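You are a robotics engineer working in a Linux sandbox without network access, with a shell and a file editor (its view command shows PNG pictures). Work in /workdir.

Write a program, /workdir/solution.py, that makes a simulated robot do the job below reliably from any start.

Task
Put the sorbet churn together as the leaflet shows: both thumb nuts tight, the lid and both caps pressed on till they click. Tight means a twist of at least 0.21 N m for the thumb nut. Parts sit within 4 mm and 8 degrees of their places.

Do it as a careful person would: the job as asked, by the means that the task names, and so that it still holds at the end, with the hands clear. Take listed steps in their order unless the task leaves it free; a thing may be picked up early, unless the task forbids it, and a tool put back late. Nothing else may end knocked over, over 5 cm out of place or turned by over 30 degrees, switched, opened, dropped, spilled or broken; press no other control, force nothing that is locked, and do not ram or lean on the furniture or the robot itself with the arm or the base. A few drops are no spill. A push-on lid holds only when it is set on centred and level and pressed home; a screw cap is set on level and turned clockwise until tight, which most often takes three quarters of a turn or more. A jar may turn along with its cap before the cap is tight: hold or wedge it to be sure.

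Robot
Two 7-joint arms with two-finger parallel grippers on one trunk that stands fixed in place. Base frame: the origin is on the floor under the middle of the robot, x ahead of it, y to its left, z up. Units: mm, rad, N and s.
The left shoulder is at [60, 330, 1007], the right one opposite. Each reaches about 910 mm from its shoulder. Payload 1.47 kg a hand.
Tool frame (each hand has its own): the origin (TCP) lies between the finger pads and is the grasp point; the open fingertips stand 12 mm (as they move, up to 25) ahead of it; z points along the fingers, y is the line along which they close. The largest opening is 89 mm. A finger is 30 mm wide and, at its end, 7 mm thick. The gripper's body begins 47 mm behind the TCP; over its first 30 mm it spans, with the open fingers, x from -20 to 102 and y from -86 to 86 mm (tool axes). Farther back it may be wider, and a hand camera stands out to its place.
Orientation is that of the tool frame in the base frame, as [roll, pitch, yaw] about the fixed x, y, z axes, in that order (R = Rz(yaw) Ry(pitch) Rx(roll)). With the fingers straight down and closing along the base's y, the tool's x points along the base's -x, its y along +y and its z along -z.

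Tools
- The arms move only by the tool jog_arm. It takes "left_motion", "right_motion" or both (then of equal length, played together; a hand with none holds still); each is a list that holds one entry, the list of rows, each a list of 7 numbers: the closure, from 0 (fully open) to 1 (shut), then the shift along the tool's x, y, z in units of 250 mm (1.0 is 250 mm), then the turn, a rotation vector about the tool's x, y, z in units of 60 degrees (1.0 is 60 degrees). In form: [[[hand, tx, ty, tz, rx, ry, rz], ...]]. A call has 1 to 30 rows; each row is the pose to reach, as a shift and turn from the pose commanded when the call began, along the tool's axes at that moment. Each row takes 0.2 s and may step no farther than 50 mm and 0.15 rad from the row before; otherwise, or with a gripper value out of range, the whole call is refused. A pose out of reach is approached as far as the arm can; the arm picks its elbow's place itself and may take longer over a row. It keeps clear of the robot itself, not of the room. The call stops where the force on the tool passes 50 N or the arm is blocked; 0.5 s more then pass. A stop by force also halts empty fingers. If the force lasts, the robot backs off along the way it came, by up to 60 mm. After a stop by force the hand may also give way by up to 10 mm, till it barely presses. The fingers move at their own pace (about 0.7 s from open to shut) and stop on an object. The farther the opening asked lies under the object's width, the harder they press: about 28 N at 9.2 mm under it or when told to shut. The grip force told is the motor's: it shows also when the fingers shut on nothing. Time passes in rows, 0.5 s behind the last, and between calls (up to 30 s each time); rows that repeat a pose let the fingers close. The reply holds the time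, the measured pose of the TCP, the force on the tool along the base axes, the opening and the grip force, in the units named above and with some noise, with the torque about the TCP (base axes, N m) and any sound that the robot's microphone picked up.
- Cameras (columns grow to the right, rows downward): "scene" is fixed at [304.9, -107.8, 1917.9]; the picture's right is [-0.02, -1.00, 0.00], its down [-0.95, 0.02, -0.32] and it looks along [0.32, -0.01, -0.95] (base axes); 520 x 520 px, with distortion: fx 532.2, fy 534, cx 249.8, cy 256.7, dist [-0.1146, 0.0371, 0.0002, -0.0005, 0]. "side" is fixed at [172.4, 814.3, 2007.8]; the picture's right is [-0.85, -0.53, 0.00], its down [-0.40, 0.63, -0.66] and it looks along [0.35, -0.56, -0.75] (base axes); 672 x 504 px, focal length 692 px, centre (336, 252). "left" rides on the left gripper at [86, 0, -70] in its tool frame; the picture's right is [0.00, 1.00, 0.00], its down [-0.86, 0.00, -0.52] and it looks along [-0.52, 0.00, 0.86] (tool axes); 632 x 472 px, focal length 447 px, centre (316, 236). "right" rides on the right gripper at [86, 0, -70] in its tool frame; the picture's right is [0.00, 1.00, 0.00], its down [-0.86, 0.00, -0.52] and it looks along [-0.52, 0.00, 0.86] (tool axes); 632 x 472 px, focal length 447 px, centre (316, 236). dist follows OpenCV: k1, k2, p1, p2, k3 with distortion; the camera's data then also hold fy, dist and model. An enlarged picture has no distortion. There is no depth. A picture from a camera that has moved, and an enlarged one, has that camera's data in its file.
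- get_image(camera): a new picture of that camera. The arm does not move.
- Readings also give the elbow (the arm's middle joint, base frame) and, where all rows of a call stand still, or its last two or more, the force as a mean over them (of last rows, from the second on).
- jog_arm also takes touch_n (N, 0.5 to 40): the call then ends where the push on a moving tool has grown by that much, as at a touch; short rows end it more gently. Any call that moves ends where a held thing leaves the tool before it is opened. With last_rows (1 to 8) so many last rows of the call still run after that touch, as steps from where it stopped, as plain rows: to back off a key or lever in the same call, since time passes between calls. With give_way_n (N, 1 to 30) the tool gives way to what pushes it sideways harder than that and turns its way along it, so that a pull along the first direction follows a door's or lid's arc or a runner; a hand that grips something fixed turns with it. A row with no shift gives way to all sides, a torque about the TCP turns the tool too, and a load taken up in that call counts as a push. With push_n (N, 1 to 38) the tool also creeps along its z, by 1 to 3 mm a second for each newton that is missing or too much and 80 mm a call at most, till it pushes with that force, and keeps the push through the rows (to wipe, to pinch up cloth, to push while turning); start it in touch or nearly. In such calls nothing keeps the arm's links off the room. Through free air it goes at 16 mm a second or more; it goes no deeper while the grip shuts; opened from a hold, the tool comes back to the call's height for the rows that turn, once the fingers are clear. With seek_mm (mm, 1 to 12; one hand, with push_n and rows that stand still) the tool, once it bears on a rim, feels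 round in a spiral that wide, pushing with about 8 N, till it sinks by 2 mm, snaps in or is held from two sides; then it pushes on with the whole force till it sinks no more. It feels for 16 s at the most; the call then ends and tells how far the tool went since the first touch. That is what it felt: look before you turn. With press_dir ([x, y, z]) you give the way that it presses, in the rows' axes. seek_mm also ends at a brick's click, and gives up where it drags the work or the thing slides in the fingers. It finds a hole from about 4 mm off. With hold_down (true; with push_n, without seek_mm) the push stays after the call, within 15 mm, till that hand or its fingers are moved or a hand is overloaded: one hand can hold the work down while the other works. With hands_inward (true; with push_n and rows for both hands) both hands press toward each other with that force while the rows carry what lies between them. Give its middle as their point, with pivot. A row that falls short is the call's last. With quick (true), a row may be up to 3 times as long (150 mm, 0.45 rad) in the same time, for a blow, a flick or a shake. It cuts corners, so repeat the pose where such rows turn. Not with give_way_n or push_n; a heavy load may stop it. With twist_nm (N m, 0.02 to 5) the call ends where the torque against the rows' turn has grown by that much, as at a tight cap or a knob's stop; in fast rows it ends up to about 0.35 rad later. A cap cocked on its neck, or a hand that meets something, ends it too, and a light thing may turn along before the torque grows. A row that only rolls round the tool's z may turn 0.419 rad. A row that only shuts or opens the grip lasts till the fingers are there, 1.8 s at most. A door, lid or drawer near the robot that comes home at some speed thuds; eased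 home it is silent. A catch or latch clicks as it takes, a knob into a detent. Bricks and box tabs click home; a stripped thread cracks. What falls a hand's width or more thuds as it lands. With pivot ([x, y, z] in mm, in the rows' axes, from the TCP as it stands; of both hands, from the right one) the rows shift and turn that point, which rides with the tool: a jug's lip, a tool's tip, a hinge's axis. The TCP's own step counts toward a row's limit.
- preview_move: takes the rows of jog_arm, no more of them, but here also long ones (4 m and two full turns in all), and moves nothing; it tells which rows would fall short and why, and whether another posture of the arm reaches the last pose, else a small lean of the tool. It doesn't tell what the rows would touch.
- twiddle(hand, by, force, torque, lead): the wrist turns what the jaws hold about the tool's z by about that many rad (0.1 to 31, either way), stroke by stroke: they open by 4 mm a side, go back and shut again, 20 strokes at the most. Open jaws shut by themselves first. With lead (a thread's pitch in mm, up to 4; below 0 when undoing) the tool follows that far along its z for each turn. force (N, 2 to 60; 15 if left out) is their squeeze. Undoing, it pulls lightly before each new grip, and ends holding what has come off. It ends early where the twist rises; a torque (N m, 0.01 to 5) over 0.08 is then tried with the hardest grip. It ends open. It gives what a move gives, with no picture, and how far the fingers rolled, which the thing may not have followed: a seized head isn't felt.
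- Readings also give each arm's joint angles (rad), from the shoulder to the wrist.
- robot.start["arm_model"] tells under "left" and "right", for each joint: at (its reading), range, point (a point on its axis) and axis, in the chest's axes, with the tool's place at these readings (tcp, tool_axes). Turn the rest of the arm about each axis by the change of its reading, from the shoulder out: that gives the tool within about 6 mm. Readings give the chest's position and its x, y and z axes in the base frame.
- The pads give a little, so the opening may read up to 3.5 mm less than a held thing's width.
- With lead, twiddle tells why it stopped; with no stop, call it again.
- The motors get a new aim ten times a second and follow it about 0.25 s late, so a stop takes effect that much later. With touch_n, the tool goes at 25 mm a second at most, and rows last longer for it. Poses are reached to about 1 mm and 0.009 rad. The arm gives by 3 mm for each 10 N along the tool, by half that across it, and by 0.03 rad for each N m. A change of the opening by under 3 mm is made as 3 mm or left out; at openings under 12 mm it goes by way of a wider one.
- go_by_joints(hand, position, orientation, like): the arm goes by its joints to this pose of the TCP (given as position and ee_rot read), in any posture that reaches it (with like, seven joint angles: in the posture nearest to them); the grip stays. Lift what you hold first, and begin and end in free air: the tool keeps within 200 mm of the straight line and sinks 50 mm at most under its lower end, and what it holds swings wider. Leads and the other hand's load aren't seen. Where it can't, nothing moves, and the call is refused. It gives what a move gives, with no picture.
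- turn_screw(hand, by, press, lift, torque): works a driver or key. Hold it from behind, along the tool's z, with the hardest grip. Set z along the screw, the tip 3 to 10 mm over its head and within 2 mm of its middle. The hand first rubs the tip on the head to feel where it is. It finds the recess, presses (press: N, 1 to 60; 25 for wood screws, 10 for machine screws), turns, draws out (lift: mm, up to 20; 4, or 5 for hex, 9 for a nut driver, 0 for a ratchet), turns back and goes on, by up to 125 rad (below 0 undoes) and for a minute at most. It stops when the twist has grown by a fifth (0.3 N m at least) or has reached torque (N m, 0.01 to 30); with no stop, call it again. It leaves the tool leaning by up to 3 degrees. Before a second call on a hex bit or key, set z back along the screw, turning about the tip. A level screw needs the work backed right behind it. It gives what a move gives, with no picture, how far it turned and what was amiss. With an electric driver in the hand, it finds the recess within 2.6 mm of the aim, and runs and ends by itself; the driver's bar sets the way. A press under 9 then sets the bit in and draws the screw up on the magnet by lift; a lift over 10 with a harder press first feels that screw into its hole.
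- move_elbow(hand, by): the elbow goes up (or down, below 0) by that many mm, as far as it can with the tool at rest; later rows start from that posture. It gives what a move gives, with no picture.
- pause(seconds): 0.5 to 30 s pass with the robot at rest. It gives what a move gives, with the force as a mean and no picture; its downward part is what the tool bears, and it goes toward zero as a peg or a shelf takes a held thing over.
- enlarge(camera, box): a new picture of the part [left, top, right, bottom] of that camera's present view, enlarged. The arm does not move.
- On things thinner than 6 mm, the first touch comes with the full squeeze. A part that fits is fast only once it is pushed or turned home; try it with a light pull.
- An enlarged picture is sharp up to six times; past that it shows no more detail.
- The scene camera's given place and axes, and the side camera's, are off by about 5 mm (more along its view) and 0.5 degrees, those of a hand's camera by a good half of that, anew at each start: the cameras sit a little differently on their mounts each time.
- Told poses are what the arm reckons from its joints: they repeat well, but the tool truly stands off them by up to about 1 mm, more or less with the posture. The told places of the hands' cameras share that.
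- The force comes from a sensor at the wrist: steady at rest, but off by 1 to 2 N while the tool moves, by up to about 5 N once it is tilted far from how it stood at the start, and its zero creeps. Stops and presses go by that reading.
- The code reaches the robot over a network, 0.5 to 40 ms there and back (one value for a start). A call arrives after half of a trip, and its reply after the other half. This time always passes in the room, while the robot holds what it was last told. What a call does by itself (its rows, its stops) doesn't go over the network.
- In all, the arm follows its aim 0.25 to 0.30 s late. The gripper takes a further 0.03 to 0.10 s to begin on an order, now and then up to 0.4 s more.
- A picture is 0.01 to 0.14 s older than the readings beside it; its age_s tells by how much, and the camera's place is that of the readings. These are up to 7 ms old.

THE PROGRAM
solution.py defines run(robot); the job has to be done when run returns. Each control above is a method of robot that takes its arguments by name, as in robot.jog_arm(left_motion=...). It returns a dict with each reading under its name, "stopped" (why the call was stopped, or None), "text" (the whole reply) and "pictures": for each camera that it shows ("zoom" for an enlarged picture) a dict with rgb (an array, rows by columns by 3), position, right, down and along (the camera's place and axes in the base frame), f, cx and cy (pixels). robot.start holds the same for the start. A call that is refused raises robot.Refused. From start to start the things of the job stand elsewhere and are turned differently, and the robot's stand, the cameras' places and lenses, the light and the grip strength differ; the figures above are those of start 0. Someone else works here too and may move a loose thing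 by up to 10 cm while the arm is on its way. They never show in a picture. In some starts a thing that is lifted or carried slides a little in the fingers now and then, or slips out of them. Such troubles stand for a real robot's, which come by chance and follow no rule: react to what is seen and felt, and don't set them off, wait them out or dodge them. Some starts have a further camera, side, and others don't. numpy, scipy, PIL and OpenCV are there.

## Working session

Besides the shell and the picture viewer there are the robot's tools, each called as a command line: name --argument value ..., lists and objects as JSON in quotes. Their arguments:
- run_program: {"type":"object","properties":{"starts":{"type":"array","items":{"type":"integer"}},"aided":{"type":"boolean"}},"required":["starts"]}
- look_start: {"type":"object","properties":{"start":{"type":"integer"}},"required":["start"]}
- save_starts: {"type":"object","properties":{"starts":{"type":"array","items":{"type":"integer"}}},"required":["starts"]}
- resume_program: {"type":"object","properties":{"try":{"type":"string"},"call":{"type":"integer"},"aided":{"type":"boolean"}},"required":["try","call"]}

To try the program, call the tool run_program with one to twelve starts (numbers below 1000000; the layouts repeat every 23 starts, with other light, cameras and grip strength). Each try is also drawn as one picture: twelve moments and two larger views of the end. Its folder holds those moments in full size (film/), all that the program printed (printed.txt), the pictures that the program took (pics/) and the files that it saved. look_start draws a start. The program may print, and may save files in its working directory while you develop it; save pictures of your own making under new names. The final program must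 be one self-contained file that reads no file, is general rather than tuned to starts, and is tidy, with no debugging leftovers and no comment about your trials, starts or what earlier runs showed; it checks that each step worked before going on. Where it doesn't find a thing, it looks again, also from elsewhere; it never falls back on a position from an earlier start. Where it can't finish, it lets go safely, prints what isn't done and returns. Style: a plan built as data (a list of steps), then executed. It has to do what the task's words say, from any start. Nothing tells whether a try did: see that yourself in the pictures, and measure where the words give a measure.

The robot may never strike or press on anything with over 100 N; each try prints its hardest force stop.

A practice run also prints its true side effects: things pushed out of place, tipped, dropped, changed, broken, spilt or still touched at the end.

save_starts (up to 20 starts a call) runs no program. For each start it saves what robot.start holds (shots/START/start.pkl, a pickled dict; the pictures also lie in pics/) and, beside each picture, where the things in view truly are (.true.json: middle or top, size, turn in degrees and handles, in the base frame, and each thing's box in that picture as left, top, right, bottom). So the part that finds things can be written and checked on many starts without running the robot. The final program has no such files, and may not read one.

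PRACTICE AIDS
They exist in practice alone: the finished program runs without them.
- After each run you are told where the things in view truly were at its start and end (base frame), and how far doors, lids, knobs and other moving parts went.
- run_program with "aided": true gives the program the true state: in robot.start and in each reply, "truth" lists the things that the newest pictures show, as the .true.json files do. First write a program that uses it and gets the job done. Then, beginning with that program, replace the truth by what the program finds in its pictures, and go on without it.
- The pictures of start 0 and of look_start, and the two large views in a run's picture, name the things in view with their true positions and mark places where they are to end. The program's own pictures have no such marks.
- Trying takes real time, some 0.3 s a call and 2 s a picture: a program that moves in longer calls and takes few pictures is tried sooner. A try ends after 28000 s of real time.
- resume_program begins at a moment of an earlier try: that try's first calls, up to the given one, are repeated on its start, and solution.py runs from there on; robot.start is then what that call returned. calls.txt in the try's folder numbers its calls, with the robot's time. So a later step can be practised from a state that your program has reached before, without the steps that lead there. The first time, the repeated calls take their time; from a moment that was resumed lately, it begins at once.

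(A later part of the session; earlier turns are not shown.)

```bash
cd /workdir/dev; cat p3_view.py p4_hand.py
```

```text
# ---------------------------------------------------------------- pictures

HUES = {"yellow": (32, 62, 0.5), "red": (-20, 15, 0.42), "green": (80, 150, 0.36), "teal": (155, 197, 0.33),
        "blue": (190, 235, 0.3), "brown": (14, 44, 0.36)}      # from, to, least saturation


class View:
    """A picture with its camera, and the solids that are known to be in its way."""

    def __init__(self, picture, blockers=()):
        axes = np.column_stack([picture["right"], picture["down"], picture["along"]])
        self.pose = frame(picture["position"], Rotation.from_matrix(axes).as_matrix())
        self.focal = vec(picture["f"], picture.get("fy", picture["f"]))
        self.centre = vec(picture["cx"], picture["cy"]) - 0.5
        self.dist = picture.get("dist")
        self.blockers = list(blockers)
        self.rgb = cv2.GaussianBlur(np.asarray(picture["rgb"], np.float32) / 255, (0, 0), 0.8)
        self.size = vec(self.rgb.shape[1], self.rgb.shape[0])
        root = np.sqrt(self.rgb + 0.02)
        self.tones = np.dstack([root.mean(2), 1.1 * (root[..., 0] - root[..., 1]),
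                                0.8 * (root[..., 2] - root[..., :2].mean(2))]) * 100
        grain = np.median(np.linalg.norm(self.tones[:, 2:] - self.tones[:, :-2], axis=2)) / 2
        self.faint = max(0.45, 1.6 * float(grain))
        self.maps = {}

    @property
    def eye(self):
        return self.pose[:3, 3]

    def project(self, points, pose=None):
        pose = self.pose if pose is None else pose
        local = (points - pose[:3, 3]) @ pose[:3, :3]
        flat = local[..., :2] / np.maximum(local[..., 2:], 1.0)
        if self.dist is not None:
            k1, k2, p1, p2, k3 = self.dist
            x, y = flat[..., 0], flat[..., 1]
            r2 = np.minimum(x * x + y * y, 1.0)
            gain = 1 + r2 * (k1 + r2 * (k2 + r2 * k3))
            flat = np.stack([x * gain + 2 * p1 * x * y + p2 * (r2 + 2 * x * x),
                             y * gain + p1 * (r2 + 2 * y * y) + 2 * p2 * x * y], -1)
        return self.centre + self.focal * flat

    def scale(self, point):
        """Pixels to the millimetre at that point."""
        return self.focal[0] / max((point - self.eye) @ self.pose[:3, 2], 1.0)

    def inside(self, pixels, margin=2):
        return ((pixels > margin) & (pixels < self.size - 1 - margin)).all(-1)

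    def sample(self, image, pixels):
        pixels = pixels.astype(np.float32)
        return cv2.remap(image, pixels[..., 0], pixels[..., 1], cv2.INTER_LINEAR,
                         borderMode=cv2.BORDER_REPLICATE)

    def shows(self, colour, points):
        """Whether the picture has that colour at each of the points."""
        if colour not in self.maps:
            hue, saturation, value = cv2.split(cv2.cvtColor(self.rgb, cv2.COLOR_RGB2HSV))
            usual = np.percentile(value, 65)
            if colour in HUES:
                low, high, least = HUES[colour]
                mask = ((hue - low) % 360 < high - low) & (saturation > least) & (value > 0.08)
            else:
                mask = {"black": (value < 0.62 * usual) & ((saturation < 0.4) | (value < 0.12)),
                        "pale": (value > 0.7 * usual) & (saturation < 0.45),
                        "grey": (saturation < 0.45) | (value < 0.15), "any": value >= 0}[colour]
            self.maps[colour] = mask
        pixels = self.project(points)
        column, row = np.moveaxis(np.clip(pixels + 0.5, 0, self.size - 1).astype(int), -1, 0)
        return self.maps[colour][row, column] & self.inside(pixels)

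    def edge_map(self, slack):
        """For eight directions, how clear an edge lies within `slack` pixels of each pixel."""
        if slack not in self.maps:
            dx, dy = (cv2.Sobel(self.tones, cv2.CV_32F, *order, scale=1 / 8) for order in ((1, 0), (0, 1)))
            cos, sin = (dx * dx - dy * dy).sum(2), 2 * (dx * dy).sum(2)
            power = np.hypot(cos, sin) + 1e-9
            clarity = np.clip((np.sqrt(power) - self.faint) / (3 * self.faint), 0, 1)
            disc = cv2.getStructuringElement(cv2.MORPH_ELLIPSE, (2 * slack + 1, 2 * slack + 1))
            layers = []
            for angle in np.arange(8) * math.pi / 4:
                along = np.clip((cos * math.cos(angle) + sin * math.sin(angle)) / power, 0, 1)
                layer = cv2.dilate((clarity * along ** 2).astype(np.float32), disc)
                layers.append(cv2.blur(layer, (slack | 1, slack | 1)))
            self.maps[slack] = np.stack(layers)
        return self.maps[slack]

    def hidden(self, points, solids, grow):
        """Which of the points lie behind one of the solids."""
        hidden = np.zeros(len(points), bool)
        rays = unit(points - self.eye)
        for solid in solids:
            middle = solid.pose[:3, 3] - self.eye
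            near = (rays @ middle) ** 2 > middle @ middle - solid.half @ solid.half - 4
            if near.any():
                hidden[near] |= solid.hides(points[near], self.eye, grow)
        return hidden

    def clear(self, points, others=()):
        """Which of the points are in the picture with no other thing in front of them."""
        return (self.inside(self.project(points)) & ~self.hidden(points, others, 0.3)
                & ~self.hidden(points, self.blockers, 0.8))

    def facing(self, shape, pose):
        """The shape's edge points and tangents, and which of them it turns to the camera."""
        points, tangents, valid = shape.outline(pose, self.eye)
        end_on = np.linalg.norm(np.cross(tangents, unit(points - self.eye)), axis=1) < 0.3
        return points, tangents, valid & ~end_on & ~self.hidden(points, shape.placed(pose), -0.25)

    def exposure(self, shape, pose, others=()):
        """The share of the shape's outline that is in view."""
        points, _, valid = self.facing(shape, pose)
        return self.clear(points[valid], others).sum() / max(valid.sum(), 1)

    def trace(self, shape, pose, others=()):
        """The edge points that show: their numbers, pixels and normals."""
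        points, tangents, valid = self.facing(shape, pose)
        index = np.flatnonzero(valid & self.clear(points, others))
        pixels = self.project(points[index])
        along = self.project(points[index] + 0.5 * tangents[index]) - pixels
        return index, pixels, unit(along)[:, ::-1] * (1, -1)

    def edges_near(self, pixels, normals, reach):
        """For each pixel, the offset along its normal to the likeliest edge, and its strength."""
        steps = np.arange(-math.ceil(reach) - 2, math.ceil(reach) + 2.1, 0.5)
        line = pixels[:, None] + steps[None, :, None] * normals[:, None]
        aside = 1.5 * normals[:, None, ::-1] * (1, -1)
        profile = sum(self.sample(self.tones, line + k * aside) for k in (-1, 0, 1)) / 3
        slope, steps = np.linalg.norm(profile[:, 4:] - profile[:, :-4], axis=2) / 2, steps[2:-2]
        before, here, after, steps = slope[:, :-2], slope[:, 1:-1], slope[:, 2:], steps[1:-1]
        peak = (here >= before) & (here > after) & (here > self.faint)
        merit = peak * np.sqrt(here) * np.exp(-0.5 * (steps / (0.7 * reach)) ** 2)
        pick = np.arange(len(pixels)), merit.argmax(1)
        bend = np.minimum(before[pick] - 2 * here[pick] + after[pick], -1e-6)
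        offset = steps[pick[1]] + 0.25 * np.clip((before[pick] - after[pick]) / bend, -2, 2)
        return offset, here[pick] * peak[pick]


@dataclass
class Sight:
    """A shape that should show in a view. `place` gives its pose for the unknowns,
    `camera` the camera's where that is unknown too."""
    view: View
    shape: Shape
    place: object
    others: list = field(default_factory=list)
    camera: object = None

    def pixels(self, x, index):
        camera = self.view.pose if self.camera is None else self.camera(x)
        points = self.shape.outline(self.place(x), camera[:3, 3])[0]
        return self.view.project(points[index], camera)


def adjust(sights, spread, reaches):
    """Finds the unknowns, each 0 +- spread, that lay the shapes' edges on the pictures' edges.

    `reaches` are the distances (mm) over which edges are sought, round by round.
    """
    spread = np.asarray(spread, float)
    x = np.zeros(len(spread))
    for reach_mm in reaches:
        matches = []
        for sight in sights:
            view, pose = sight.view, sight.place(x)
            if sight.camera is not None:
                view.pose = sight.camera(x)
            index, pixels, normals = view.trace(sight.shape, pose, sight.others)
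            if len(index) < 4:
                continue
            reach = float(np.clip(reach_mm * view.scale(pose[:3, 3]), 1.5, 40))
            offset, strength = view.edges_near(pixels, normals, reach)
            slopes = np.column_stack([((sight.pixels(x + 0.02 * e, index) - pixels) * normals).sum(1)
                                      for e in np.eye(len(x))]) / 0.02
            trust = np.minimum(strength / (4 * view.faint), 1.0) * min(1.0, 50 / len(index))
            matches.append((slopes, offset, trust, np.full(len(index), reach)))
        if not matches:
            break
        slopes, offset, trust, reach = (np.concatenate(column) for column in zip(*matches))
        step = np.zeros(len(x))
        for share in (1.0, 0.5, 0.3, 0.2, 0.15):
            miss = (offset - slopes @ step) / np.maximum(share * reach, 0.6)
            weighted = slopes.T * trust / (1 + miss ** 2) ** 2
            step = np.linalg.solve(weighted @ slopes + np.diag(spread ** -2.0),
                                   weighted @ offset - x / spread ** 2)
        x = x + step
    return x


def agreement(view, shape, pose, others=()):
    """The share of the shape's visible edge points that lie on an edge of the picture."""
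    index, pixels, normals = view.trace(shape, pose, others)
    if len(index) < 12:
        return 0.0
    slack = max(1.0, 0.35 * view.scale(pose[:3, 3]))
    offset, strength = view.edges_near(pixels, normals, 2 * slack)
    return float(np.mean((np.abs(offset) < slack) * np.minimum(strength / (2 * view.faint), 1)))


def likely_poses(view, kind, centres):
    """Upright poses at the centres, the likeliest first and no two at one place."""
    slack = max(1, round(0.6 * kind.step * view.scale(centres.mean(0) + kind.top * UP / 2)))
    layers, found = view.edge_map(slack), []
    for turn in all_turns(kind):
        kept = centres[view.shows(kind.colour, centres[:, None] + apply(turn, kind.spots)).mean(1) > 0.45]
        cells = np.floor(kept[:, :2] / (0.2 * (view.eye[2] - centres[0, 2]))) @ (1, 1000)
        for cell in np.unique(cells):
            group = kept[cells == cell]
            middle = group.mean(0)
            points, tangents, valid = view.facing(kind.shape, shifted(turn, middle))
            points, tangents = points[valid], tangents[valid]
            along = view.project(points + tangents) - view.project(points)
            layer = np.round(np.arctan2(-along[:, 0], along[:, 1]) * 8 / math.pi).astype(int) % 8
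            for count, keep in ((25, 120), (120, 12)):
                some = slice(None, None, len(points) // count + 1)
                pixels = view.project((group - middle)[:, None] + points[some])
                column, row = np.moveaxis(np.clip(pixels + 0.5, 0, view.size - 1).astype(int), -1, 0)
                score = np.where(view.inside(pixels), layers[layer[some], row, column], 0.3).mean(1)
                best = np.argsort(-score)[:keep]
                group, score = group[best], score[best]
            found += [(merit, shifted(turn, centre)) for merit, centre in zip(score, group)]
    poses = []
    for _, pose in sorted(found, key=lambda entry: -entry[0]):
        if all(apart(pose, other) > 2.5 * kind.step or np.abs(pose - other)[:3, :3].max() > 0.5 for other in poses):
            poses.append(pose)
            yield pose


def refine(view, kind, pose, others, spread, reach):
    """The pose near this one that fits the picture best, and how well it does (0 to 1)."""
    reaches = np.geomspace(reach, 0.8, 5)
    pose = nudged(pose, adjust([Sight(view, kind.shape, lambda x: nudged(pose, x), others)], spread, reaches))
    return pose, likeness(view, kind, pose, others)


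def likeness(view, kind, pose, others):
    spots = apply(pose, kind.spots)
    lifted = spots + 0.5 * pose[:3, 2]
    shown = view.clear(lifted, others) & ~view.hidden(lifted, kind.shape.placed(pose), -0.25)
    coloured = view.shows(kind.colour, spots[shown]).mean() if shown.any() else 1.0
    return agreement(view, kind.shape, pose, others) * min(1.0, 0.2 + coloured)


def grid(x, y, z, step):
    xs, ys = np.meshgrid(np.arange(x[0], x[1] + 0.01, step), np.arange(y[0], y[1] + 0.01, step))
    return np.column_stack([xs.ravel(), ys.ravel(), np.full(xs.size, float(z))])


def all_turns(kind):
    if not kind.period:
        return [frame()]
    arm = np.linalg.norm(kind.shape.edges[:, :2], axis=1).mean()
    count = math.ceil(kind.period / min(math.degrees(1.4 * kind.step / arm), 20))
    return [upright(0, 0, 0, yaw) for yaw in np.arange(count) * kind.period / count if abs(wrap(yaw)) <= kind.facing]



# ------------------------------------------------------------------- hands

OPEN = 89.0
LENS = frame((86, 0, -70), np.column_stack([(0, 1, 0), (-0.8551, 0, -0.5185), (-0.5185, 0, 0.8551)]))
UPPER_ARM, FOREARM = 298.0, 351.0
REST_JOINTS = [-0.06, -0.67, -0.07, 2.29, -0.05, 1.51, -0.12]
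PLUMB = 31.0         # the lean at which a hand's camera looks straight down


class Trouble(Exception):
    """Something did not go as planned."""


def tool_pose(position, heading, lean=0.0, roll=0.0):
    """The tool pointing down, its camera toward `heading` and its wrist leaning away from there."""
    return frame(position, spin((0, 0, heading)) @ spin((0, -lean, 0)) @ spin((180 + roll, 0, 0)))


def camera_on(point, distance, heading, lean):
    """The tool's pose at which its camera looks at the point."""
    camera = tool_pose((0, 0, 0), heading, lean) @ LENS
    return tool_pose(point - distance * camera[:3, 2] - camera[:3, 3], heading, lean)


def fingertip(width):
    """How far the fingertips stand ahead of the TCP."""
    return math.sqrt(55 ** 2 - (width / 2 - 9.035) ** 2) - 30.04


def gripper_solids(width):
    """The fingers from their tips back, then the body, the camera and the wrist."""
    tip, inner = fingertip(width), width / 2
    links = [(16, inner + 7, (tip - 42, tip)), (13, inner + 15, (tip - 42, tip - 14)),
             (16, inner + 30, (-50, tip - 37)), (18, 54 + 0.36 * width, (-77, tip - 58))]
    return ([block((-x, x), (side * inner, side * outer), z) for x, outer, z in links for side in (1, -1)]
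            + [block((-38, 38), (-52, 52), (-110, -47)), block((20, 104), (-18, 18), (-110, -47)),
               drum(48, -300, -110)])


@lru_cache(maxsize=None)
def gripper_skin(width):
    spacings = (4.5, 4.5, 7, 7, 10, 10, 12, 12, 13, 13, 25)
    return np.vstack([solid.skin(spacing) for solid, spacing in zip(gripper_solids(width), spacings)])


class Hand:
    """One arm with its gripper and camera."""

    def __init__(self, robot, name):
        self.robot, self.name = robot, name
        self.side = 1 if name == "left" else -1
        self.shoulder = vec(60, 330 * self.side, 1007)
        self.opening = OPEN              # as asked for
        self.load = None                 # the thing in the jaws
        self.held = None                 # its pose in the tool's frame
        self.load_width = 0.0
        self.heard = ""
        self.lens = None                 # the camera's pose in the tool's frame
        self.read(robot.start)
        self.reset()
        self.resting = False

    def read(self, reply):
        position, angles, self.force, self.torque, self.joints, self.elbow = (
            vec(*reply[f"{self.name}_{key}"])
            for key in ("position", "ee_rot", "ft_force", "ft_torque", "joint angles", "elbow"))
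        self.width = reply[f"{self.name}_width"]
        self.pose = frame(position, Rotation.from_euler("xyz", angles).as_matrix())
        self.heard += "".join(line for line in reply["text"].splitlines() if line.startswith("heard"))

    def call(self, control, **arguments):
        try:
            reply = getattr(self.robot, control)(**arguments)
        except self.robot.Refused as refusal:
            raise Trouble(f"{control} was refused: {refusal}") from refusal
        self.read(reply)
        return reply

    def reset(self):
        """Takes the measured pose for the commanded one."""
        self.aim, self.trim = self.pose, np.zeros(6)

    def skin(self):
        """Points on the gripper and its load, in the tool's frame."""
        points = gripper_skin(round(self.width))
        return points if self.load is None else np.vstack([points, apply(self.held, self.load.kind.shape.skin)])

    def solids(self):
        """The gripper and the forearm."""
        wrist = self.shoulder + self.wrist(self.pose)
        along = Rotation.align_vectors([self.elbow - wrist], [UP])[0].as_matrix()
        return ([solid.placed(self.pose) for solid in gripper_solids(self.width)]
                + [drum(70, -70, FOREARM).placed(frame(wrist, along))])

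    def look(self, blockers=()):
        self.call("pause", seconds=0.5)
        view = View(self.robot.get_image(camera=self.name)["pictures"][self.name], [*self.solids()[:6], *blockers])
        if self.lens is None:
            self.lens = inverse(self.pose) @ view.pose
        view.pose = self.pose @ self.lens
        return view

    # What the arm can do

    def azimuth(self, pose):
        return bearing(pose[:3, 3] - self.shoulder)

    def wrist_turn(self, pose):
        return wrap(yaw_of(pose) - self.azimuth(pose))

    def wrist(self, pose):
        """From the shoulder to the wrist."""
        flange = pose[:3, 3] - 247 * pose[:3, 2] - self.shoulder
        return flange - 76 * unit(flange - (flange @ pose[:3, 2]) * pose[:3, 2])

    def margin(self, pose):
        """How far the arm is from being stretched at that pose."""
        return UPPER_ARM + FOREARM - np.linalg.norm(self.wrist(pose))

    def bend(self, pose):
        """The angle of the wrist with the elbow up; near 0 the wrist flips over."""
        wrist = self.wrist(pose)
        length = np.linalg.norm(wrist)
        corner = math.acos(min(1.0, (length ** 2 + FOREARM ** 2 - UPPER_ARM ** 2) / (2 * length * FOREARM)))
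        outward = pose[:3, 2] @ unit(wrist * (1, 1, 0))
        return 77 - math.degrees(corner - math.asin(wrist[2] / length) + math.atan2(outward, -pose[2, 2]))

    def strain(self, pose):
        """A cost for awkward poses; endless for those out of reach."""
        margin, turn, bend = self.margin(pose), abs(self.wrist_turn(pose)), self.bend(pose)
        if margin < 0 or turn > 150 or bend < 12:
            return math.inf
        return max(0.0, 45 - margin) ** 2 / 50 + turn / 40 + max(0.0, turn - 100) ** 2 / 50 + max(0.0, 28 - bend) ** 2 / 4

    def within_reach(self, pose):
        while self.margin(pose) < 4:
            pose = shifted(pose, -3 * unit(self.wrist(pose)) * (1, 1, 0.1))
        return pose

    def between(self, start, goal, pace):
        """The poses on the straight way, `pace` mm apart; the wrist does not pass its stop."""
        ends = []
        for pose in (start, goal):
            roll, pitch, _ = Rotation.from_matrix(pose[:3, :3]).as_euler("xyz", degrees=True)
            ends.append(vec(*pose[:3, 3], self.azimuth(pose) + self.wrist_turn(pose), -pitch, wrap(roll - 180)))
        way = ends[1] - ends[0]
        if abs(wrap(way[3])) < 30:
            way[3] = wrap(way[3])
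        count = max(1, math.ceil(np.linalg.norm(way[:3]) / pace), math.ceil(np.linalg.norm(way[3:]) / 5))
        return [tool_pose(point[:3], *point[3:]) for point in ends[0] + np.outer(np.arange(1, count + 1) / count, way)]

    # Moving

    def jog(self, poses, **options):
        self.resting = False
        steps = [inverse(self.aim) @ pose for pose in poses]
        rows = [vec(1 - self.opening / OPEN, *step[:3, 3] / 250, *turn_of(step[:3, :3]) / 60).tolist()
                for step in steps]
        return self.call("jog_arm", **{f"{self.name}_motion": [rows]}, **options)

    def follow(self, poses, **options):
        """Moves through the poses; tells whether it got to their end with no touch."""
        for first in range(0, len(poses), 30):
            part = poses[first:first + 30]
            stopped = self.jog(part, **options)["stopped"]
            if not stopped:
                self.aim = part[-1]
            elif "as was asked" in stopped:
                along = unit(part[-1][:3, 3] - self.aim[:3, 3])
                self.aim = shifted(part[-1], along * (along @ (self.pose - part[-1])[:3, 3]))
                return False
            else:
                self.reset()
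                raise Trouble(stopped)
        return True

    def go(self, goal, pace=40.0, **options):
        return self.follow(self.between(self.aim, nudged(goal, self.trim), pace), **options)

    def shift(self, by, pace=40.0, **options):
        return self.follow(self.between(self.aim, shifted(self.aim, by), pace), **options)

    def descend(self, goal, heights, touch=6.0):
        """Comes down on the goal by way of the heights over it, trimming the arm's error at each."""
        for height in heights:
            wanted = shifted(goal, height * UP)
            pace = float(np.clip(np.linalg.norm((wanted - self.pose)[:3, 3]) / 6, 2, 5))
            if not self.go(wanted, pace, touch_n=touch):
                return False
            self.trim += 0.5 * gap_to(wanted, self.pose)
        return True

    def press(self, newtons, rows=6, **options):
        down = self.pose[:3, :3].T @ -UP
        reply = self.jog([self.aim] * rows, push_n=newtons, press_dir=down.tolist(), **options)
        self.reset()
        return reply

    def relieve(self, idle):
        """Backs off until the tool bears about the force `idle` again."""
        for _ in range(4):
            excess = self.force - idle
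            if excess[2] < 2:
                break
            self.shift(excess * (0.1, 0.1, 0.3), 4)

    def set_jaws(self, opening):
        self.opening = float(np.clip(opening, 0, OPEN))
        self.jog([self.aim])

    def unwind(self):
        """Turns the wrist back from near its stop."""
        self.reset()
        turn = -self.side * math.degrees(self.joints[6])
        if abs(turn) > 90:
            self.follow([nudged(self.aim, vec(0, 0, 0, 0, 0, part))
                         for part in np.linspace(0, turn * 0.7, 28)[1:]])

    def raise_elbow(self):
        aside = (self.elbow - self.shoulder) @ np.cross(UP, unit(self.wrist(self.pose) * (1, 1, 0)))
        if abs(aside) > 60:
            self.call("move_elbow", hand=self.name, by=200)

    def rest(self):
        """Goes by the joints to a plain posture beside the trunk."""
        self.call("go_by_joints", hand=self.name, position=[340.0, 380.0 * self.side, 1080.0],
                  orientation=[math.pi, 0.0, 0.0], like=REST_JOINTS)
        self.reset()
        self.resting = True
```

```bash
cd /workdir/dev; cat p5_bench.py p6_plan.py
```

```text
# ------------------------------------------------------------------- bench

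SEEN = 0.55          # the least likeness at which a thing counts as seen
SURE = 0.7           # the likeness at which no better place is sought for it
STANDING = (3, 3, 0.4, 0.02, 0.02, 3)       # how far the pose of a thing on the table may be off
AREA = (480, 1040), (-760, 760)


@dataclass(eq=False)
class Thing:
    kind: Kind
    pose: np.ndarray = None
    score: float = 0.0           # its likeness when last seen; 0 while its place isn't known
    state: str = "loose"         # or "held", "fitted", "fixed"
    rough: bool = True           # until a hand's camera has seen it

    @property
    def position(self):
        return self.pose[:3, 3]

    def distance(self, points, enough):
        return self.kind.shape.distance(self.pose, points, enough)


class Bench:
    """What is known of the things on the table."""

    def __init__(self):
        self.things = [Thing(kind) for kind in PARTS + (TRAY, LEAFLET) for _ in range(kind.count)]
        self.tub = self.things[0]
        self.sides = AREA[1]

    def known(self, kind=None, but=()):
        return [thing for thing in self.things if thing.score and thing.state != "held"
                and kind in (None, thing.kind) and thing not in but]

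    def missing(self):
        return list(dict.fromkeys(thing.kind for thing in self.things if not thing.score))

    def doubtful(self, kind):
        return any(thing.kind is kind and thing.state == "loose" and (thing.rough or thing.score < 0.85)
                   for thing in self.things)

    def churn(self):
        return [self.tub] + [thing for thing in self.things if thing.state == "fitted"]

    def fitted(self, kind):
        return next(thing for thing in self.churn() if thing.kind is kind)

    def solids(self, but=()):
        return [solid for thing in self.things if thing.score and thing not in but
                for solid in thing.kind.shape.placed(thing.pose)]

    def floor(self, kind, pose):
        """The height at which a thing stands at that place."""
        on_tray = any((np.abs((inverse(tray.pose) @ pose)[:2, 3]) < (148, 118)).all() for tray in self.known(TRAY))
        return TABLE + TRAY_FLOOR * (on_tray and kind is not TRAY)

    def berth(self, points, but=(), enough=25.0):
        """How far the points keep from the things and from the table's sides, up to `enough`."""
        sides = min(points[:, 1].min() - self.sides[0], self.sides[1] - points[:, 1].max())
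        return min([enough, sides] + [thing.distance(points, enough) for thing in self.known(but=but)])

    def put(self, thing, pose):
        """Sets a thing's pose; the parts that are fitted go along with the tub."""
        if thing is self.tub and thing.pose is not None:
            pose = min(TUB.alike(pose), key=lambda other: abs(wrap(yaw_of(other) - yaw_of(thing.pose))))
            for part in self.churn()[1:]:
                part.pose = pose @ inverse(thing.pose) @ part.pose
        thing.pose = pose

    def refit(self, view, thing, spread, reach, least=SEEN):
        """Sets a thing's pose right by the picture; tells whether it was seen."""
        pose, score = refine(view, thing.kind, thing.pose, self.solids([thing]), spread, reach)
        if score >= least:
            self.put(thing, pose)
            thing.score, thing.rough = score, False
        return score >= least

    def review(self, view):
        """Brings the loose things in view up to date, and forgets those that aren't where they were."""
        for thing in self.known():
            kind, others = thing.kind, self.solids([thing])
            exposure = view.exposure(kind.shape, thing.pose, others)
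            if thing.state != "loose" or exposure < (0.15 if thing is self.tub else 0.35):
                continue
            if kind in PARTS[1:]:
                thing.pose = shifted(thing.pose, (self.floor(kind, thing.pose) - thing.position[2]) * UP)
            if not thing.rough and self.refit(view, thing, STANDING, 3.0, SURE):
                continue
            if exposure < 0.55 and thing is not self.tub:
                continue
            pose, score = self.search_near(view, thing)[0]
            if score >= SEEN:
                self.put(thing, pose)
                thing.score, thing.rough = score, False
            elif exposure > 0.3 and (thing.rough or kind in PARTS):
                thing.score = 0.0

    def search(self, view, kind, centres, count, others_at):
        """The likeliest poses of that kind at the centres, each with its likeness."""
        finds = []
        for pose in itertools.islice(likely_poses(view, kind, centres), count):
            pose[2, 3] = self.floor(kind, pose)
            others = others_at(pose)
            pose, score = refine(view, kind, pose, others, (5, 5, 0.4, 0.02, 0.02, 8), 1.5 * kind.step)
            if view.exposure(kind.shape, pose) > 0.55:
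                finds.append((pose, score))
        return finds

    def search_near(self, view, thing, span=20):
        """Poses near a thing's own with their likeness, the best first."""
        (x, y, z), others = thing.position, self.solids([thing])
        centres = grid((x - span, x + span), (y - span, y + span), z, thing.kind.step)
        finds = [refine(view, thing.kind, thing.pose, others, STANDING, 3.0)]
        return sorted(finds + self.search(view, thing.kind, centres, 4, lambda pose: others), key=lambda find: -find[1])

    def seek(self, view, kind, rough=False):
        """Searches the whole picture for things of that kind."""
        def others_at(pose):
            rivals = [thing for thing in self.known() if self.clash(thing, kind, pose)]
            if kind is not TUB:
                return self.solids(rivals)
            return self.solids(rivals + self.churn()) + [
                solid for part in self.churn()[1:]
                for solid in part.kind.shape.placed(pose @ inverse(self.tub.pose) @ part.pose)]

        centres = grid(*AREA, TABLE + TRAY_FLOOR / 2, kind.step)
        centres = centres[view.inside(view.project(centres), 10)]
        for pose, score in self.search(view, kind, centres, 6 + 3 * kind.count, others_at) if len(centres) else ():
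            if score >= SEEN:
                self.offer(Thing(kind, pose, score, rough=rough))

    def outline(self):
        """The outline of the part of the table that is known to bear things."""
        points = [apply(thing.pose, thing.kind.shape.skin) for thing in self.known() if thing.kind is not LEAFLET]
        return cv2.convexHull(np.vstack(points)[:, :2].astype(np.float32))

    @staticmethod
    def clash(thing, kind, pose):
        """Whether a thing of that kind at that pose would take this thing's room."""
        if kind is thing.kind and apart(thing.pose, pose) < (200 if kind in (TRAY, LEAFLET) else 15):
            return True
        if thing.kind is RACK or TRAY in (kind, thing.kind) and TUB not in (kind, thing.kind) and kind is not thing.kind:
            return False
        return (thing.distance(apply(pose, kind.shape.skin), 1) < -2
                or kind.shape.distance(pose, apply(thing.pose, thing.kind.shape.skin), 1) < -2)

    def offer(self, find):
        """Takes a find on, unless what is known speaks against it."""
        def weight(thing):
            return thing.score * np.ptp(thing.kind.shape.bounds, axis=0).sum() ** 0.3 * (0.8 if thing.rough else 1)

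        riders = self.churn()[1:] if find.kind is TUB else []
        rivals = [thing for thing in self.known(but=riders) if self.clash(thing, find.kind, find.pose)]
        free = [thing for thing in self.things if thing.kind is find.kind and thing.state == "loose"]
        if not free:
            return
        thing = min(free, key=lambda thing: (thing not in rivals, weight(thing)))
        if all(other.state == "loose" and weight(other) < weight(find) for other in rivals + [thing]):
            for other in rivals:
                other.score = 0.0
            self.put(thing, find.pose)
            thing.score, thing.rough = find.score, find.rough


def calibrate(views, tub):
    """From pictures of the tub from several sides: the correction of a hand camera's mount,
    the tub's pose, and how well these fit."""
    def camera(number, told):
        return lambda x: shifted(told @ nudged(frame(), x[:6]), x[12 + 3 * number:15 + 3 * number])

    views = [copy.copy(view) for view in views]
    sights = [Sight(view, TUB.shape, lambda x: nudged(tub, x[6:12]), camera=camera(number, view.pose))
              for number, view in enumerate(views)]
    spread = [2.5, 2.5, 6, 0.4, 0.4, 0.4] + [10, 10, 0.3, 0.02, 0.02, 4] + [0.4] * 3 * len(views)
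    x = adjust(sights, spread, np.geomspace(18, 0.8, 14))
    pose = nudged(tub, x[6:12])
    return nudged(frame(), x[:6]), pose, np.mean([likeness(view, TUB, pose, ()) for view in views])


# ------------------------------------------------------------------ grasps

LEANS = {18: 0, 12: 1, 24: 1, 30: 3, 6: 4, 0: 6, 36: 7, -12: 12, 42: 14}      # each with its cost
GAPS = {7.0: 0, 4.5: 2, 3.0: 6}                                               # between a finger and the part
RELEASE_GAP = 4.5
AWKWARD = 34.0                                                                # the highest cost of a pose that is planned


def hold_pose(grip, line, tips, lean, roll):
    """The tool's pose in the frame of the part."""
    tip, slope = fingertip(grip.width), math.radians(lean)
    back = float(np.clip(tip * math.tan(slope), -9, 9))
    height = tips + (16 - abs(back)) * abs(math.sin(slope)) + (grip.width / 2 + 12) * abs(math.radians(roll))
    return tool_pose((*grip.at, height), line - 90, lean, roll) @ frame((back, 0, -tip))


def crowding(berth):
    return math.inf if berth < 0.3 else max(0.0, 36 / berth - 3.6)


def bearable(cost):
    return cost if cost < AWKWARD else math.inf


@dataclass
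class Grasp:
    hand: Hand
    thing: Thing
    grip: Grip
    pose: np.ndarray         # the tool's
    held: np.ndarray         # the part's, in the frame of the shut tool
    rise: float              # from there, the fingertips are clear of the part
    opening: float = OPEN


class Planner:
    """Chooses how to take and set down a part so that the arm reaches and the gripper has room."""

    def __init__(self, bench, hands):
        self.bench, self.hands = bench, hands

    def berth(self, pose, width, but=()):
        return self.bench.berth(apply(pose, gripper_skin(round(min(width, OPEN)))), but, 10.0)

    def setting(self, hand, thing, width, held, goals, lift):
        """The best of the goals for a part held like that, and its cost."""
        def strain(goal):
            tool = goal @ inverse(held)
            return max(hand.strain(tool), hand.strain(shifted(tool, lift * UP)))

        def room(goal):
            return crowding(self.berth(goal @ inverse(held), width + 2 * RELEASE_GAP, [thing]))

        return cheapest([(strain(goal), goal) for goal in goals], room)

    def grasp(self, things, goals, lift, former=None):
        """The best way to take one of the things to one of the goals, or None."""
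        kind, options, settings = things[0].kind, [], {}
        for number, (grip, line, tips, lean, roll) in enumerate(self.holds(kind)):
            hold, held = hold_pose(grip, line, tips, lean, roll), inverse(hold_pose(grip, line, tips, lean, 0))
            plain = grip.cost + LEANS[lean] + 3 * abs(roll) + 2 * grip.tips.index(tips)
            rise = max(30.0, kind.top - tips + 15)
            for hand, thing in itertools.product(self.hands, things):
                for alike in kind.alike(thing.pose) if kind is not TUB else [thing.pose]:
                    pose = alike @ hold
                    if hand.margin(pose) > 0:
                        cost = plain + bearable(max(hand.strain(pose), hand.strain(shifted(pose, rise * UP))))
                        if former is not None:
                            cost += 6 * (hand is not former.hand or np.abs(pose - former.pose)[:3, :3].max() > 0.08
                                         or thing is not former.thing)
                        options.append((cost, (number, Grasp(hand, thing, grip, pose, held, rise))))

        def further_cost(option):
            number, grasp = option
            key = number, grasp.hand
            if key not in settings:
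                settings[key] = self.setting(grasp.hand, grasp.thing, grasp.grip.width, grasp.held, goals, lift)[1]
            return settings[key] + bearable(self.choose_opening(grasp)) if settings[key] < AWKWARD else math.inf

        best, _ = cheapest(options, further_cost)

    @staticmethod
    def holds(kind):
        for grip in kind.grips:
            lines = grip.lines or (range(0, int(kind.period), 15) if kind.period else (0,))
            if kind.period == 360 or kind is TUB:
                lines = {(line + flip) % 360 for line in lines for flip in (0, 180)}
            yield from itertools.product([grip], lines, grip.tips, LEANS, grip.rolls)

    def choose_opening(self, grasp):
        """Sets how wide the jaws come down; gives the cost of the room that they have."""
        width, thing = grasp.grip.width, grasp.thing
        shut = self.berth(grasp.pose, width, [thing])

        def room(opening):
            if thing.distance(apply(grasp.pose, gripper_skin(round(opening))), 1.0) < 0.5:
                return math.inf
            return crowding(min(shut, self.berth(grasp.pose, opening, [thing])))

        if crowding(shut) > AWKWARD:
            return math.inf
        openings = [(cost, min(width + 2 * (gap + grasp.grip.spare), OPEN)) for gap, cost in GAPS.items()]
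        grasp.opening, cost = cheapest(openings, room)
        return cost

    def free_spots(self, thing):
        """Poses in which the thing could stand clear of all else."""
        outline, spots = self.bench.outline(), []
        radius = np.abs(thing.kind.shape.bounds)[:, :2].max()
        for point in grid(*AREA, 0, 30):
            inside = cv2.pointPolygonTest(outline, tuple(point[:2]), True)
            if inside > min(radius, 40) and min(hand.strain(tool_pose(point + 800 * UP, hand.azimuth(frame(point))))
                                                for hand in self.hands) < 5:
                for yaw in (0, 90) if thing.kind.period else (0,):
                    pose = upright(*point[:2], self.bench.floor(thing.kind, frame(point)), yaw)
                    berth = self.bench.berth(apply(pose, thing.kind.shape.skin), [thing], 45.0)
                    if berth > 12:
                        spots.append((apart(pose, thing.pose) / 10 - berth, pose))
        return [alike for _, pose in sorted(spots, key=lambda spot: spot[0])[:6] for alike in thing.kind.alike(pose)]

    def post_strain(self, tub):
        """The cost of each hand working upright over the post on its own side."""
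        cost = 0.0
        for hand in self.hands:
            post = post_of(tub, hand) + 200 * UP
            cost += hand.strain(tool_pose(post, hand.azimuth(frame(post))))
        return cost + max(0.0, abs(wrap(yaw_of(tub) - 90, 180)) - 40)

    def tub_spot(self):
        """Where to draw the tub so that both posts are in reach; None if it can stay."""
        tub, outline = self.bench.tub, self.bench.outline()
        if self.post_strain(tub.pose) < 8:
            return None
        x, y = tub.position[:2]
        depth = min(50.0, cv2.pointPolygonTest(outline, (x, y), True))
        options = []
        for point in grid((x - 160, x + 60), (y - 80, y + 80), tub.position[2], 10):
            if cv2.pointPolygonTest(outline, tuple(point[:2]), True) >= depth:
                for yaw in range(40, 141, 10):
                    spot = upright(*point, yaw)
                    cost = apart(spot, tub.pose) / 25 + abs(wrap(yaw - yaw_of(tub.pose), 180)) / 20
                    options.append((cost + abs(yaw - 90) / 15 + self.post_strain(spot), spot))

        def room(spot):
            berths = [self.bench.berth(apply(pose, TUB.shape.skin), [tub], 40.0) for pose in slide(tub.pose, spot)]
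            return crowding(min(berths) / 2) + (40 - berths[-1]) / 8

        spot, _ = cheapest(options, room)
        if spot is None:
            raise Trouble("there is no place for the tub where both posts are in reach")
        return slide(tub.pose, spot)[-1]


def post_of(tub, hand):
    """The foot of the post on that hand's side."""
    return max(apply(tub, [(POST, 0, 0), (-POST, 0, 0)]), key=lambda point: point[1] * hand.side)


def slide(start, goal):
    """The tub's poses on its way across the table, by the least turn."""
    turn = wrap(yaw_of(goal) - yaw_of(start), 180)
    count = max(1, math.ceil(apart(start, goal) / 12), math.ceil(abs(turn) / 5))
    way = vec(*(goal - start)[:3, 3], 0, 0, turn)
    return [nudged(start, way * (i + 1) / count) for i in range(count)]
```

```bash
cd /workdir/dev; sed -n 1,330p p7_job.py
```

```text
# --------------------------------------------------------------------- job

CLEAR_HEIGHT = TABLE + 178       # over every loose part
BAR_TOP = 144.0
PITCH = 1.25
TIGHT = 0.28                     # N m as read, well over the 0.21 asked for


@dataclass
class Fit:
    """How a part goes on: its seat in the frame of the part `on`, and the points, each in the
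    frame of the part that guides it there, that its foot passes on the way down."""
    kind: Kind
    on: Kind
    seat: tuple
    gates: list
    yaws: tuple = (0,)
    aside: tuple = (-25, 0)      # where the hand stands, from over the first gate, to see it
    click: bool = False


class Job:
    def __init__(self, robot):
        self.robot = robot
        self.hands = [Hand(robot, "left"), Hand(robot, "right")]
        self.bench = Bench()
        self.planner = Planner(self.bench, self.hands)
        self.calibrated_at = None

    # Moving about

    def room(self, hand, poses):
        skin = hand.skin()
        return min(self.bench.berth(apply(pose, skin)) for pose in poses)

    def travel(self, hand, goal, alone=True):
        """Takes the tool to the goal: up over the things, across, and down with care."""
        for other in self.hands:
            if alone and other is not hand:
                self.park(other)
        hand.reset()
        goal = hand.within_reach(goal)
        direct = hand.between(hand.pose, goal, 10)
        if apart(hand.pose, goal) > 45 or self.room(hand, direct) < 6:
            for height in np.arange(max(hand.pose[2, 3], goal[2, 3]), 1200, 15):
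                top, over = (hand.within_reach(shifted(pose, (height - pose[2, 3]) * UP)) for pose in (hand.pose, goal))
                bridge = [top] + hand.between(top, over, 20)
                if min(self.lowest(hand, top), self.lowest(hand, over)) >= CLEAR_HEIGHT and self.room(hand, bridge) > 15:
                    break
            else:
                raise Trouble("there is no free way for the hand")
            if top[2, 3] > hand.pose[2, 3] + 2:
                hand.go(top, 30)
            hand.raise_elbow()
            hand.go(over)
            hand.reset()
        if self.lowest(hand, goal) >= CLEAR_HEIGHT and self.room(hand, [goal]) > 15:
            hand.go(goal, 25)
        elif not hand.go(goal, 8, touch_n=8):
            raise Trouble("the hand touched something on its way")
        if np.abs(gap_to(goal, hand.pose)).max() > 8:
            raise Trouble("the arm fell short")

    @staticmethod
    def lowest(hand, pose):
        return apply(pose, hand.skin())[:, 2].min()

    def park(self, hand):
        if not hand.resting:
            hand.reset()
            if self.lowest(hand, hand.pose) < CLEAR_HEIGHT + 90:
                hand.go(hand.within_reach(shifted(hand.pose, (CLEAR_HEIGHT + 90 - self.lowest(hand, hand.pose)) * UP)))
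            hand.rest()

    # Looking

    def look(self, hand):
        view = hand.look([solid for other in self.hands if other is not hand for solid in other.solids()])
        if hand.load:
            self.find_in_grip(hand, view)
        self.bench.review(view)
        return view

    def find_in_grip(self, hand, view):
        """Sets right where the load sits between the jaws."""
        kind = hand.load.kind

        def fitted(held, spread, reach):
            sight = Sight(view, kind.shape, lambda x: hand.pose @ nudged(frame(), x) @ held)
            held = nudged(frame(), adjust([sight], spread, np.geomspace(reach, 0.5, 5))) @ held
            return likeness(view, kind, hand.pose @ held, ()), held

        score, held = fitted(hand.held, (1, 0.3, 0.4, 0.3, 0.7, 0.7), 2.0)
        if score < SURE:
            down = hand.pose[:3, :3].T @ -UP
            starts = [nudged(frame(), vec(*slid * down, 0, turn, 0)) @ hand.held
                      for slid in (-4, 0, 4, 8, 12) for turn in (-12, -6, 0, 6, 12)]
            moved = max((fitted(start, (3, 0.3, 3, 0.3, 4, 1), 4.0) for start in starts), key=lambda pair: pair[0])
            if moved[0] > score + 0.12:
                score, held = moved
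        hand.held = held
        hand.load.pose = hand.pose @ held

    def look_down(self, point, height=370):
        """A picture from straight over the point, by the hand on that side."""
        hand = self.hands[int(point[1] < self.bench.tub.position[1] if self.bench.tub.score else point[1] < 0)]
        poses = [camera_on(vec(*point[:2], TABLE), height, 0, lean) for lean in (PLUMB, 24, 16, 8)]
        self.travel(hand, next((pose for pose in poses if hand.bend(pose) > 22), poses[-1]))
        return self.look(hand)

    def look_over(self, kinds):
        """Seeks these kinds in the pictures of the fixed cameras."""
        for hand in self.hands:
            self.park(hand)
        for camera in ("scene", "side"):
            wanted = [kind for kind in self.bench.missing() if kind in kinds]
            if wanted and camera in self.robot.start["pictures"]:
                view = View(self.robot.get_image(camera=camera)["pictures"][camera])
                for kind in wanted:
                    self.bench.seek(view, kind, rough=True)

    def hunt(self, kind, everywhere):
        """Looks for the missing things of that kind where they were last, from afar, and then all over the table."""
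        things = [thing for thing in self.bench.things if thing.kind is kind]
        last = [thing.position for thing in things if not thing.score and thing.pose is not None]
        sweep = grid((620, 820), (self.bench.sides[0] + 200, self.bench.sides[1] - 150), TABLE, 190)
        for point in [*last, None, *sweep[:len(sweep) * everywhere]]:
            if kind in self.bench.missing():
                if point is None:
                    self.look_over([kind])
                else:
                    self.bench.seek(self.look_down(point), kind)
            for thing in things:
                if thing.score and thing.rough:
                    self.bench.seek(self.look_down(thing.position), kind)

    def find(self, kind):
        """The loose things of that kind."""
        for _ in range(2):
            loose = [thing for thing in self.bench.known(kind) if thing.state == "loose" and not thing.rough]
            if loose:
                return loose
            self.hunt(kind, everywhere=True)
        raise Trouble(f"no {kind.name} is to be seen")

    def find_all(self):
        self.look_over(self.bench.missing())
        if self.bench.known(TRAY):
            span = self.bench.outline()[:, 0, 1]
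            self.bench.sides = min(span.min() - 85, -500), max(span.max() + 120, 500)
        if not self.bench.tub.score:
            self.find(TUB)

    def calibrate_cameras(self):
        """Finds how each hand's camera sits on its mount, from pictures of the tub."""
        tub = self.bench.tub
        if self.calibrated_at is not None and np.abs(gap_to(tub.pose, self.calibrated_at)).max() < 15:
            return
        for hand in self.hands:
            views = []
            for turn in (0, -50, -100, 50, 100):
                poses = [camera_on(tub.position + 90 * UP, distance, hand.azimuth(tub.pose) + turn, lean)
                         for lean in (22, 31, 12, 38, 2, -12) for distance in (260, 310)]
                poses = [pose for pose in poses if hand.strain(pose) < 25 and self.lowest(hand, pose) > CLEAR_HEIGHT]
                if poses:
                    self.travel(hand, poses[0])
                    views.append(hand.look())
            for start in (pose for view in views for pose, _ in self.bench.search_near(view, tub, 30)[:2]):
                mount, pose, score = calibrate(views, start)
                if score > SURE:
                    break
            else:
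                tub.score = 0.0
                self.look_over([TUB])
                raise Trouble("the tub is not where it was seen")
            hand.lens = hand.lens @ mount
            self.bench.put(tub, pose)
            tub.score, tub.rough = score, False
        self.calibrated_at = tub.pose

    def survey(self):
        """Looks from near at all things whose places are in doubt."""
        views = []
        for thing in self.bench.known(TRAY) + self.bench.known():
            if thing.score and thing.rough and thing.kind is not LEAFLET:
                views.append(self.look_down(thing.position + (15, 0, 0)))
        for kind in (TRAY, *PARTS):
            for view in views:
                if self.bench.doubtful(kind):
                    self.bench.seek(view, kind)
                    self.bench.review(view)
        for kind in PARTS:
            self.hunt(kind, everywhere=False)
        if not self.bench.known(RACK):
            self.bench.things += [Thing(RACK, pack.pose, 1.0, "fixed", False) for pack in self.bench.known(PACK)]

    # Taking and setting down

    def grab(self, kind, goals, lift):
        """Shuts the jaws on a thing of that kind, in a way that suits the goals."""
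        grasp = None
        for _ in range(8):
            former, grasp = grasp, self.planner.grasp(self.find(kind), goals(), lift, grasp)
            if grasp is None:
                return None
            hand = grasp.hand
            off = np.abs(gap_to(shifted(grasp.pose, grasp.rise * UP), hand.pose))
            if former is not None and off.max() < 6:
                break
            near = former is not None and off[:2].max() < 30
            self.travel(hand, shifted(grasp.pose, (grasp.rise + (0 if near else 95)) * UP))
            hand.set_jaws(grasp.opening)
            view = self.look(hand)
            if not grasp.thing.score:
                self.bench.seek(view, kind)
        else:
            raise Trouble(f"the {kind.name} is seen somewhere else each time")
        hand.set_jaws(grasp.opening)
        hand.reset()
        hand.descend(grasp.pose, (grasp.rise - 6, grasp.rise - 14, 0))
        if hand.pose[2, 3] > grasp.pose[2, 3] + 2.5:
            raise Trouble(f"the fingers met something beside the {kind.name}")
        miss = (inverse(hand.pose) @ grasp.pose)[:3, 3] * (1, 0, 1)
        hand.set_jaws(0)
        if not -4 < hand.width - grasp.grip.width < 2.5 + grasp.grip.spare:
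            hand.set_jaws(grasp.opening)
            raise Trouble(f"the jaws did not close on the {kind.name}")
        hand.load, hand.held, hand.load_width = grasp.thing, shifted(grasp.held, miss), hand.width
        hand.load.state = "held"
        return hand

    def pick(self, kind, goals, lift):
        """Lifts a thing of that kind; one that can't be taken straight to a goal is first stood elsewhere."""
        hand = self.grab(kind, goals, lift)
        if hand is None:
            hand = self.grab(kind, lambda: self.planner.free_spots(self.find(kind)[0]), 30)
            if hand is not None:
                hand.shift(30 * UP, 10)
                self.set_down(hand)
                hand = self.grab(kind, goals, lift)
        if hand is None:
            raise Trouble(f"the {kind.name} can't be gripped where it stands")
        hand.shift(30 * UP, 10)
        return hand

    def release(self, hand, state):
        """Opens the jaws and lifts them clear."""
        thing = hand.load
        thing.pose, thing.state = hand.pose @ hand.held, state
        hand.load = None
        hand.set_jaws(hand.width + 2 * (RELEASE_GAP + thing.kind.grips[0].spare) + 1)
        top = thing.position[2] + thing.kind.top
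        hand.go(hand.within_reach(shifted(hand.aim, (top + 35 - self.lowest(hand, hand.pose)) * UP)), 15)
        hand.reset()

    def set_down(self, hand):
        """Stands the load on a free spot."""
        thing = hand.load
        spot, _ = self.planner.setting(hand, thing, hand.width, hand.held, self.planner.free_spots(thing), 30)
        if spot is None:
            raise Trouble(f"there is no free spot for the {thing.kind.name}")
        self.travel(hand, shifted(spot @ inverse(hand.held), 25 * UP))
        idle = hand.force
        hand.shift(-40 * UP, 2, touch_n=4)
        hand.relieve(idle)
        self.release(hand, "loose")
        thing.pose = spot

    def draw_tub(self):
        """Slides the tub to where each hand reaches the post on its side."""
        tub = self.find(TUB)[0]
        for _ in range(3):
            spot = self.planner.tub_spot()
            if spot is None:
                break
            hand = self.grab(TUB, lambda: [slide(tub.pose, spot)[-1]], 0)
            if hand is None:
                raise Trouble("the tub can't be gripped")
            way = [pose @ inverse(hand.held) for pose in slide(tub.pose, spot)]
            hand.follow([shifted(pose, 1.5 * UP) for pose in way] + [way[-1]])
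            self.release(hand, "loose")
            tub.pose = upright(*tub.position[:2], TABLE, yaw_of(tub.pose))
            self.look_down(tub.position)
            if apart(self.find(TUB)[0].pose, spot) < 8:
                break
        tub.pose = min(TUB.alike(tub.pose), key=lambda pose: abs(wrap(yaw_of(pose) - 90)))

    # Fitting

    def seats(self, fit):
        self.find(TUB)
        base = self.bench.fitted(fit.on).pose
        return [alike for yaw in fit.yaws for alike in fit.kind.alike(base @ upright(*fit.seat, yaw))]

    def gates(self, fit, seat):
        return [frame(apply(self.bench.fitted(guide).pose, point), seat[:3, :3]) for guide, point in fit.gates]

    def fit_part(self, fit):
        self.survey()
        seat = self.seats(fit)[0]
        lift = (self.gates(fit, seat)[0] - seat)[2, 3] + 15
        hand = self.pick(fit.kind, lambda: self.seats(fit), lift)
        for attempt in range(3):
            seat = self.take_aim(hand, fit, lift)
            if self.insert(hand, fit, seat):
                break
            hand.go(hand.within_reach(shifted(seat @ inverse(hand.held), lift * UP)), 5)
        else:
            raise Trouble(f"the {fit.kind.name} does not go in")
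        part = hand.load
        self.release(hand, "fitted")
        part.pose = frame((*part.position[:2], seat[2, 3]), part.pose[:3, :3])
        self.check_fitted(hand, part, seat)

    def take_aim(self, hand, fit, lift):
        """Looks at the load and its place in one picture; gives the seat to go for."""
        for _ in range(3):
            seat, _ = self.planner.setting(hand, hand.load, hand.width, hand.held, self.seats(fit), lift)
            if seat is None:
                raise Trouble(f"the {fit.kind.name} can't be brought to its place")
            over = shifted(self.gates(fit, seat)[0], 15 * UP) @ inverse(hand.held)
            stands = [shifted(over, fit.aside[0] * toward(yaw_of(over)) + side * fit.aside[1] * over[:3, 1])
                      for side in (1, -1)]
            stand = max(stands, key=hand.margin)
            while self.room(hand, hand.between(stand, over, 8)) < 6:
                stand, over = shifted(stand, 5 * UP), shifted(over, 5 * UP)
            self.travel(hand, stand)
            view = self.look(hand)
```

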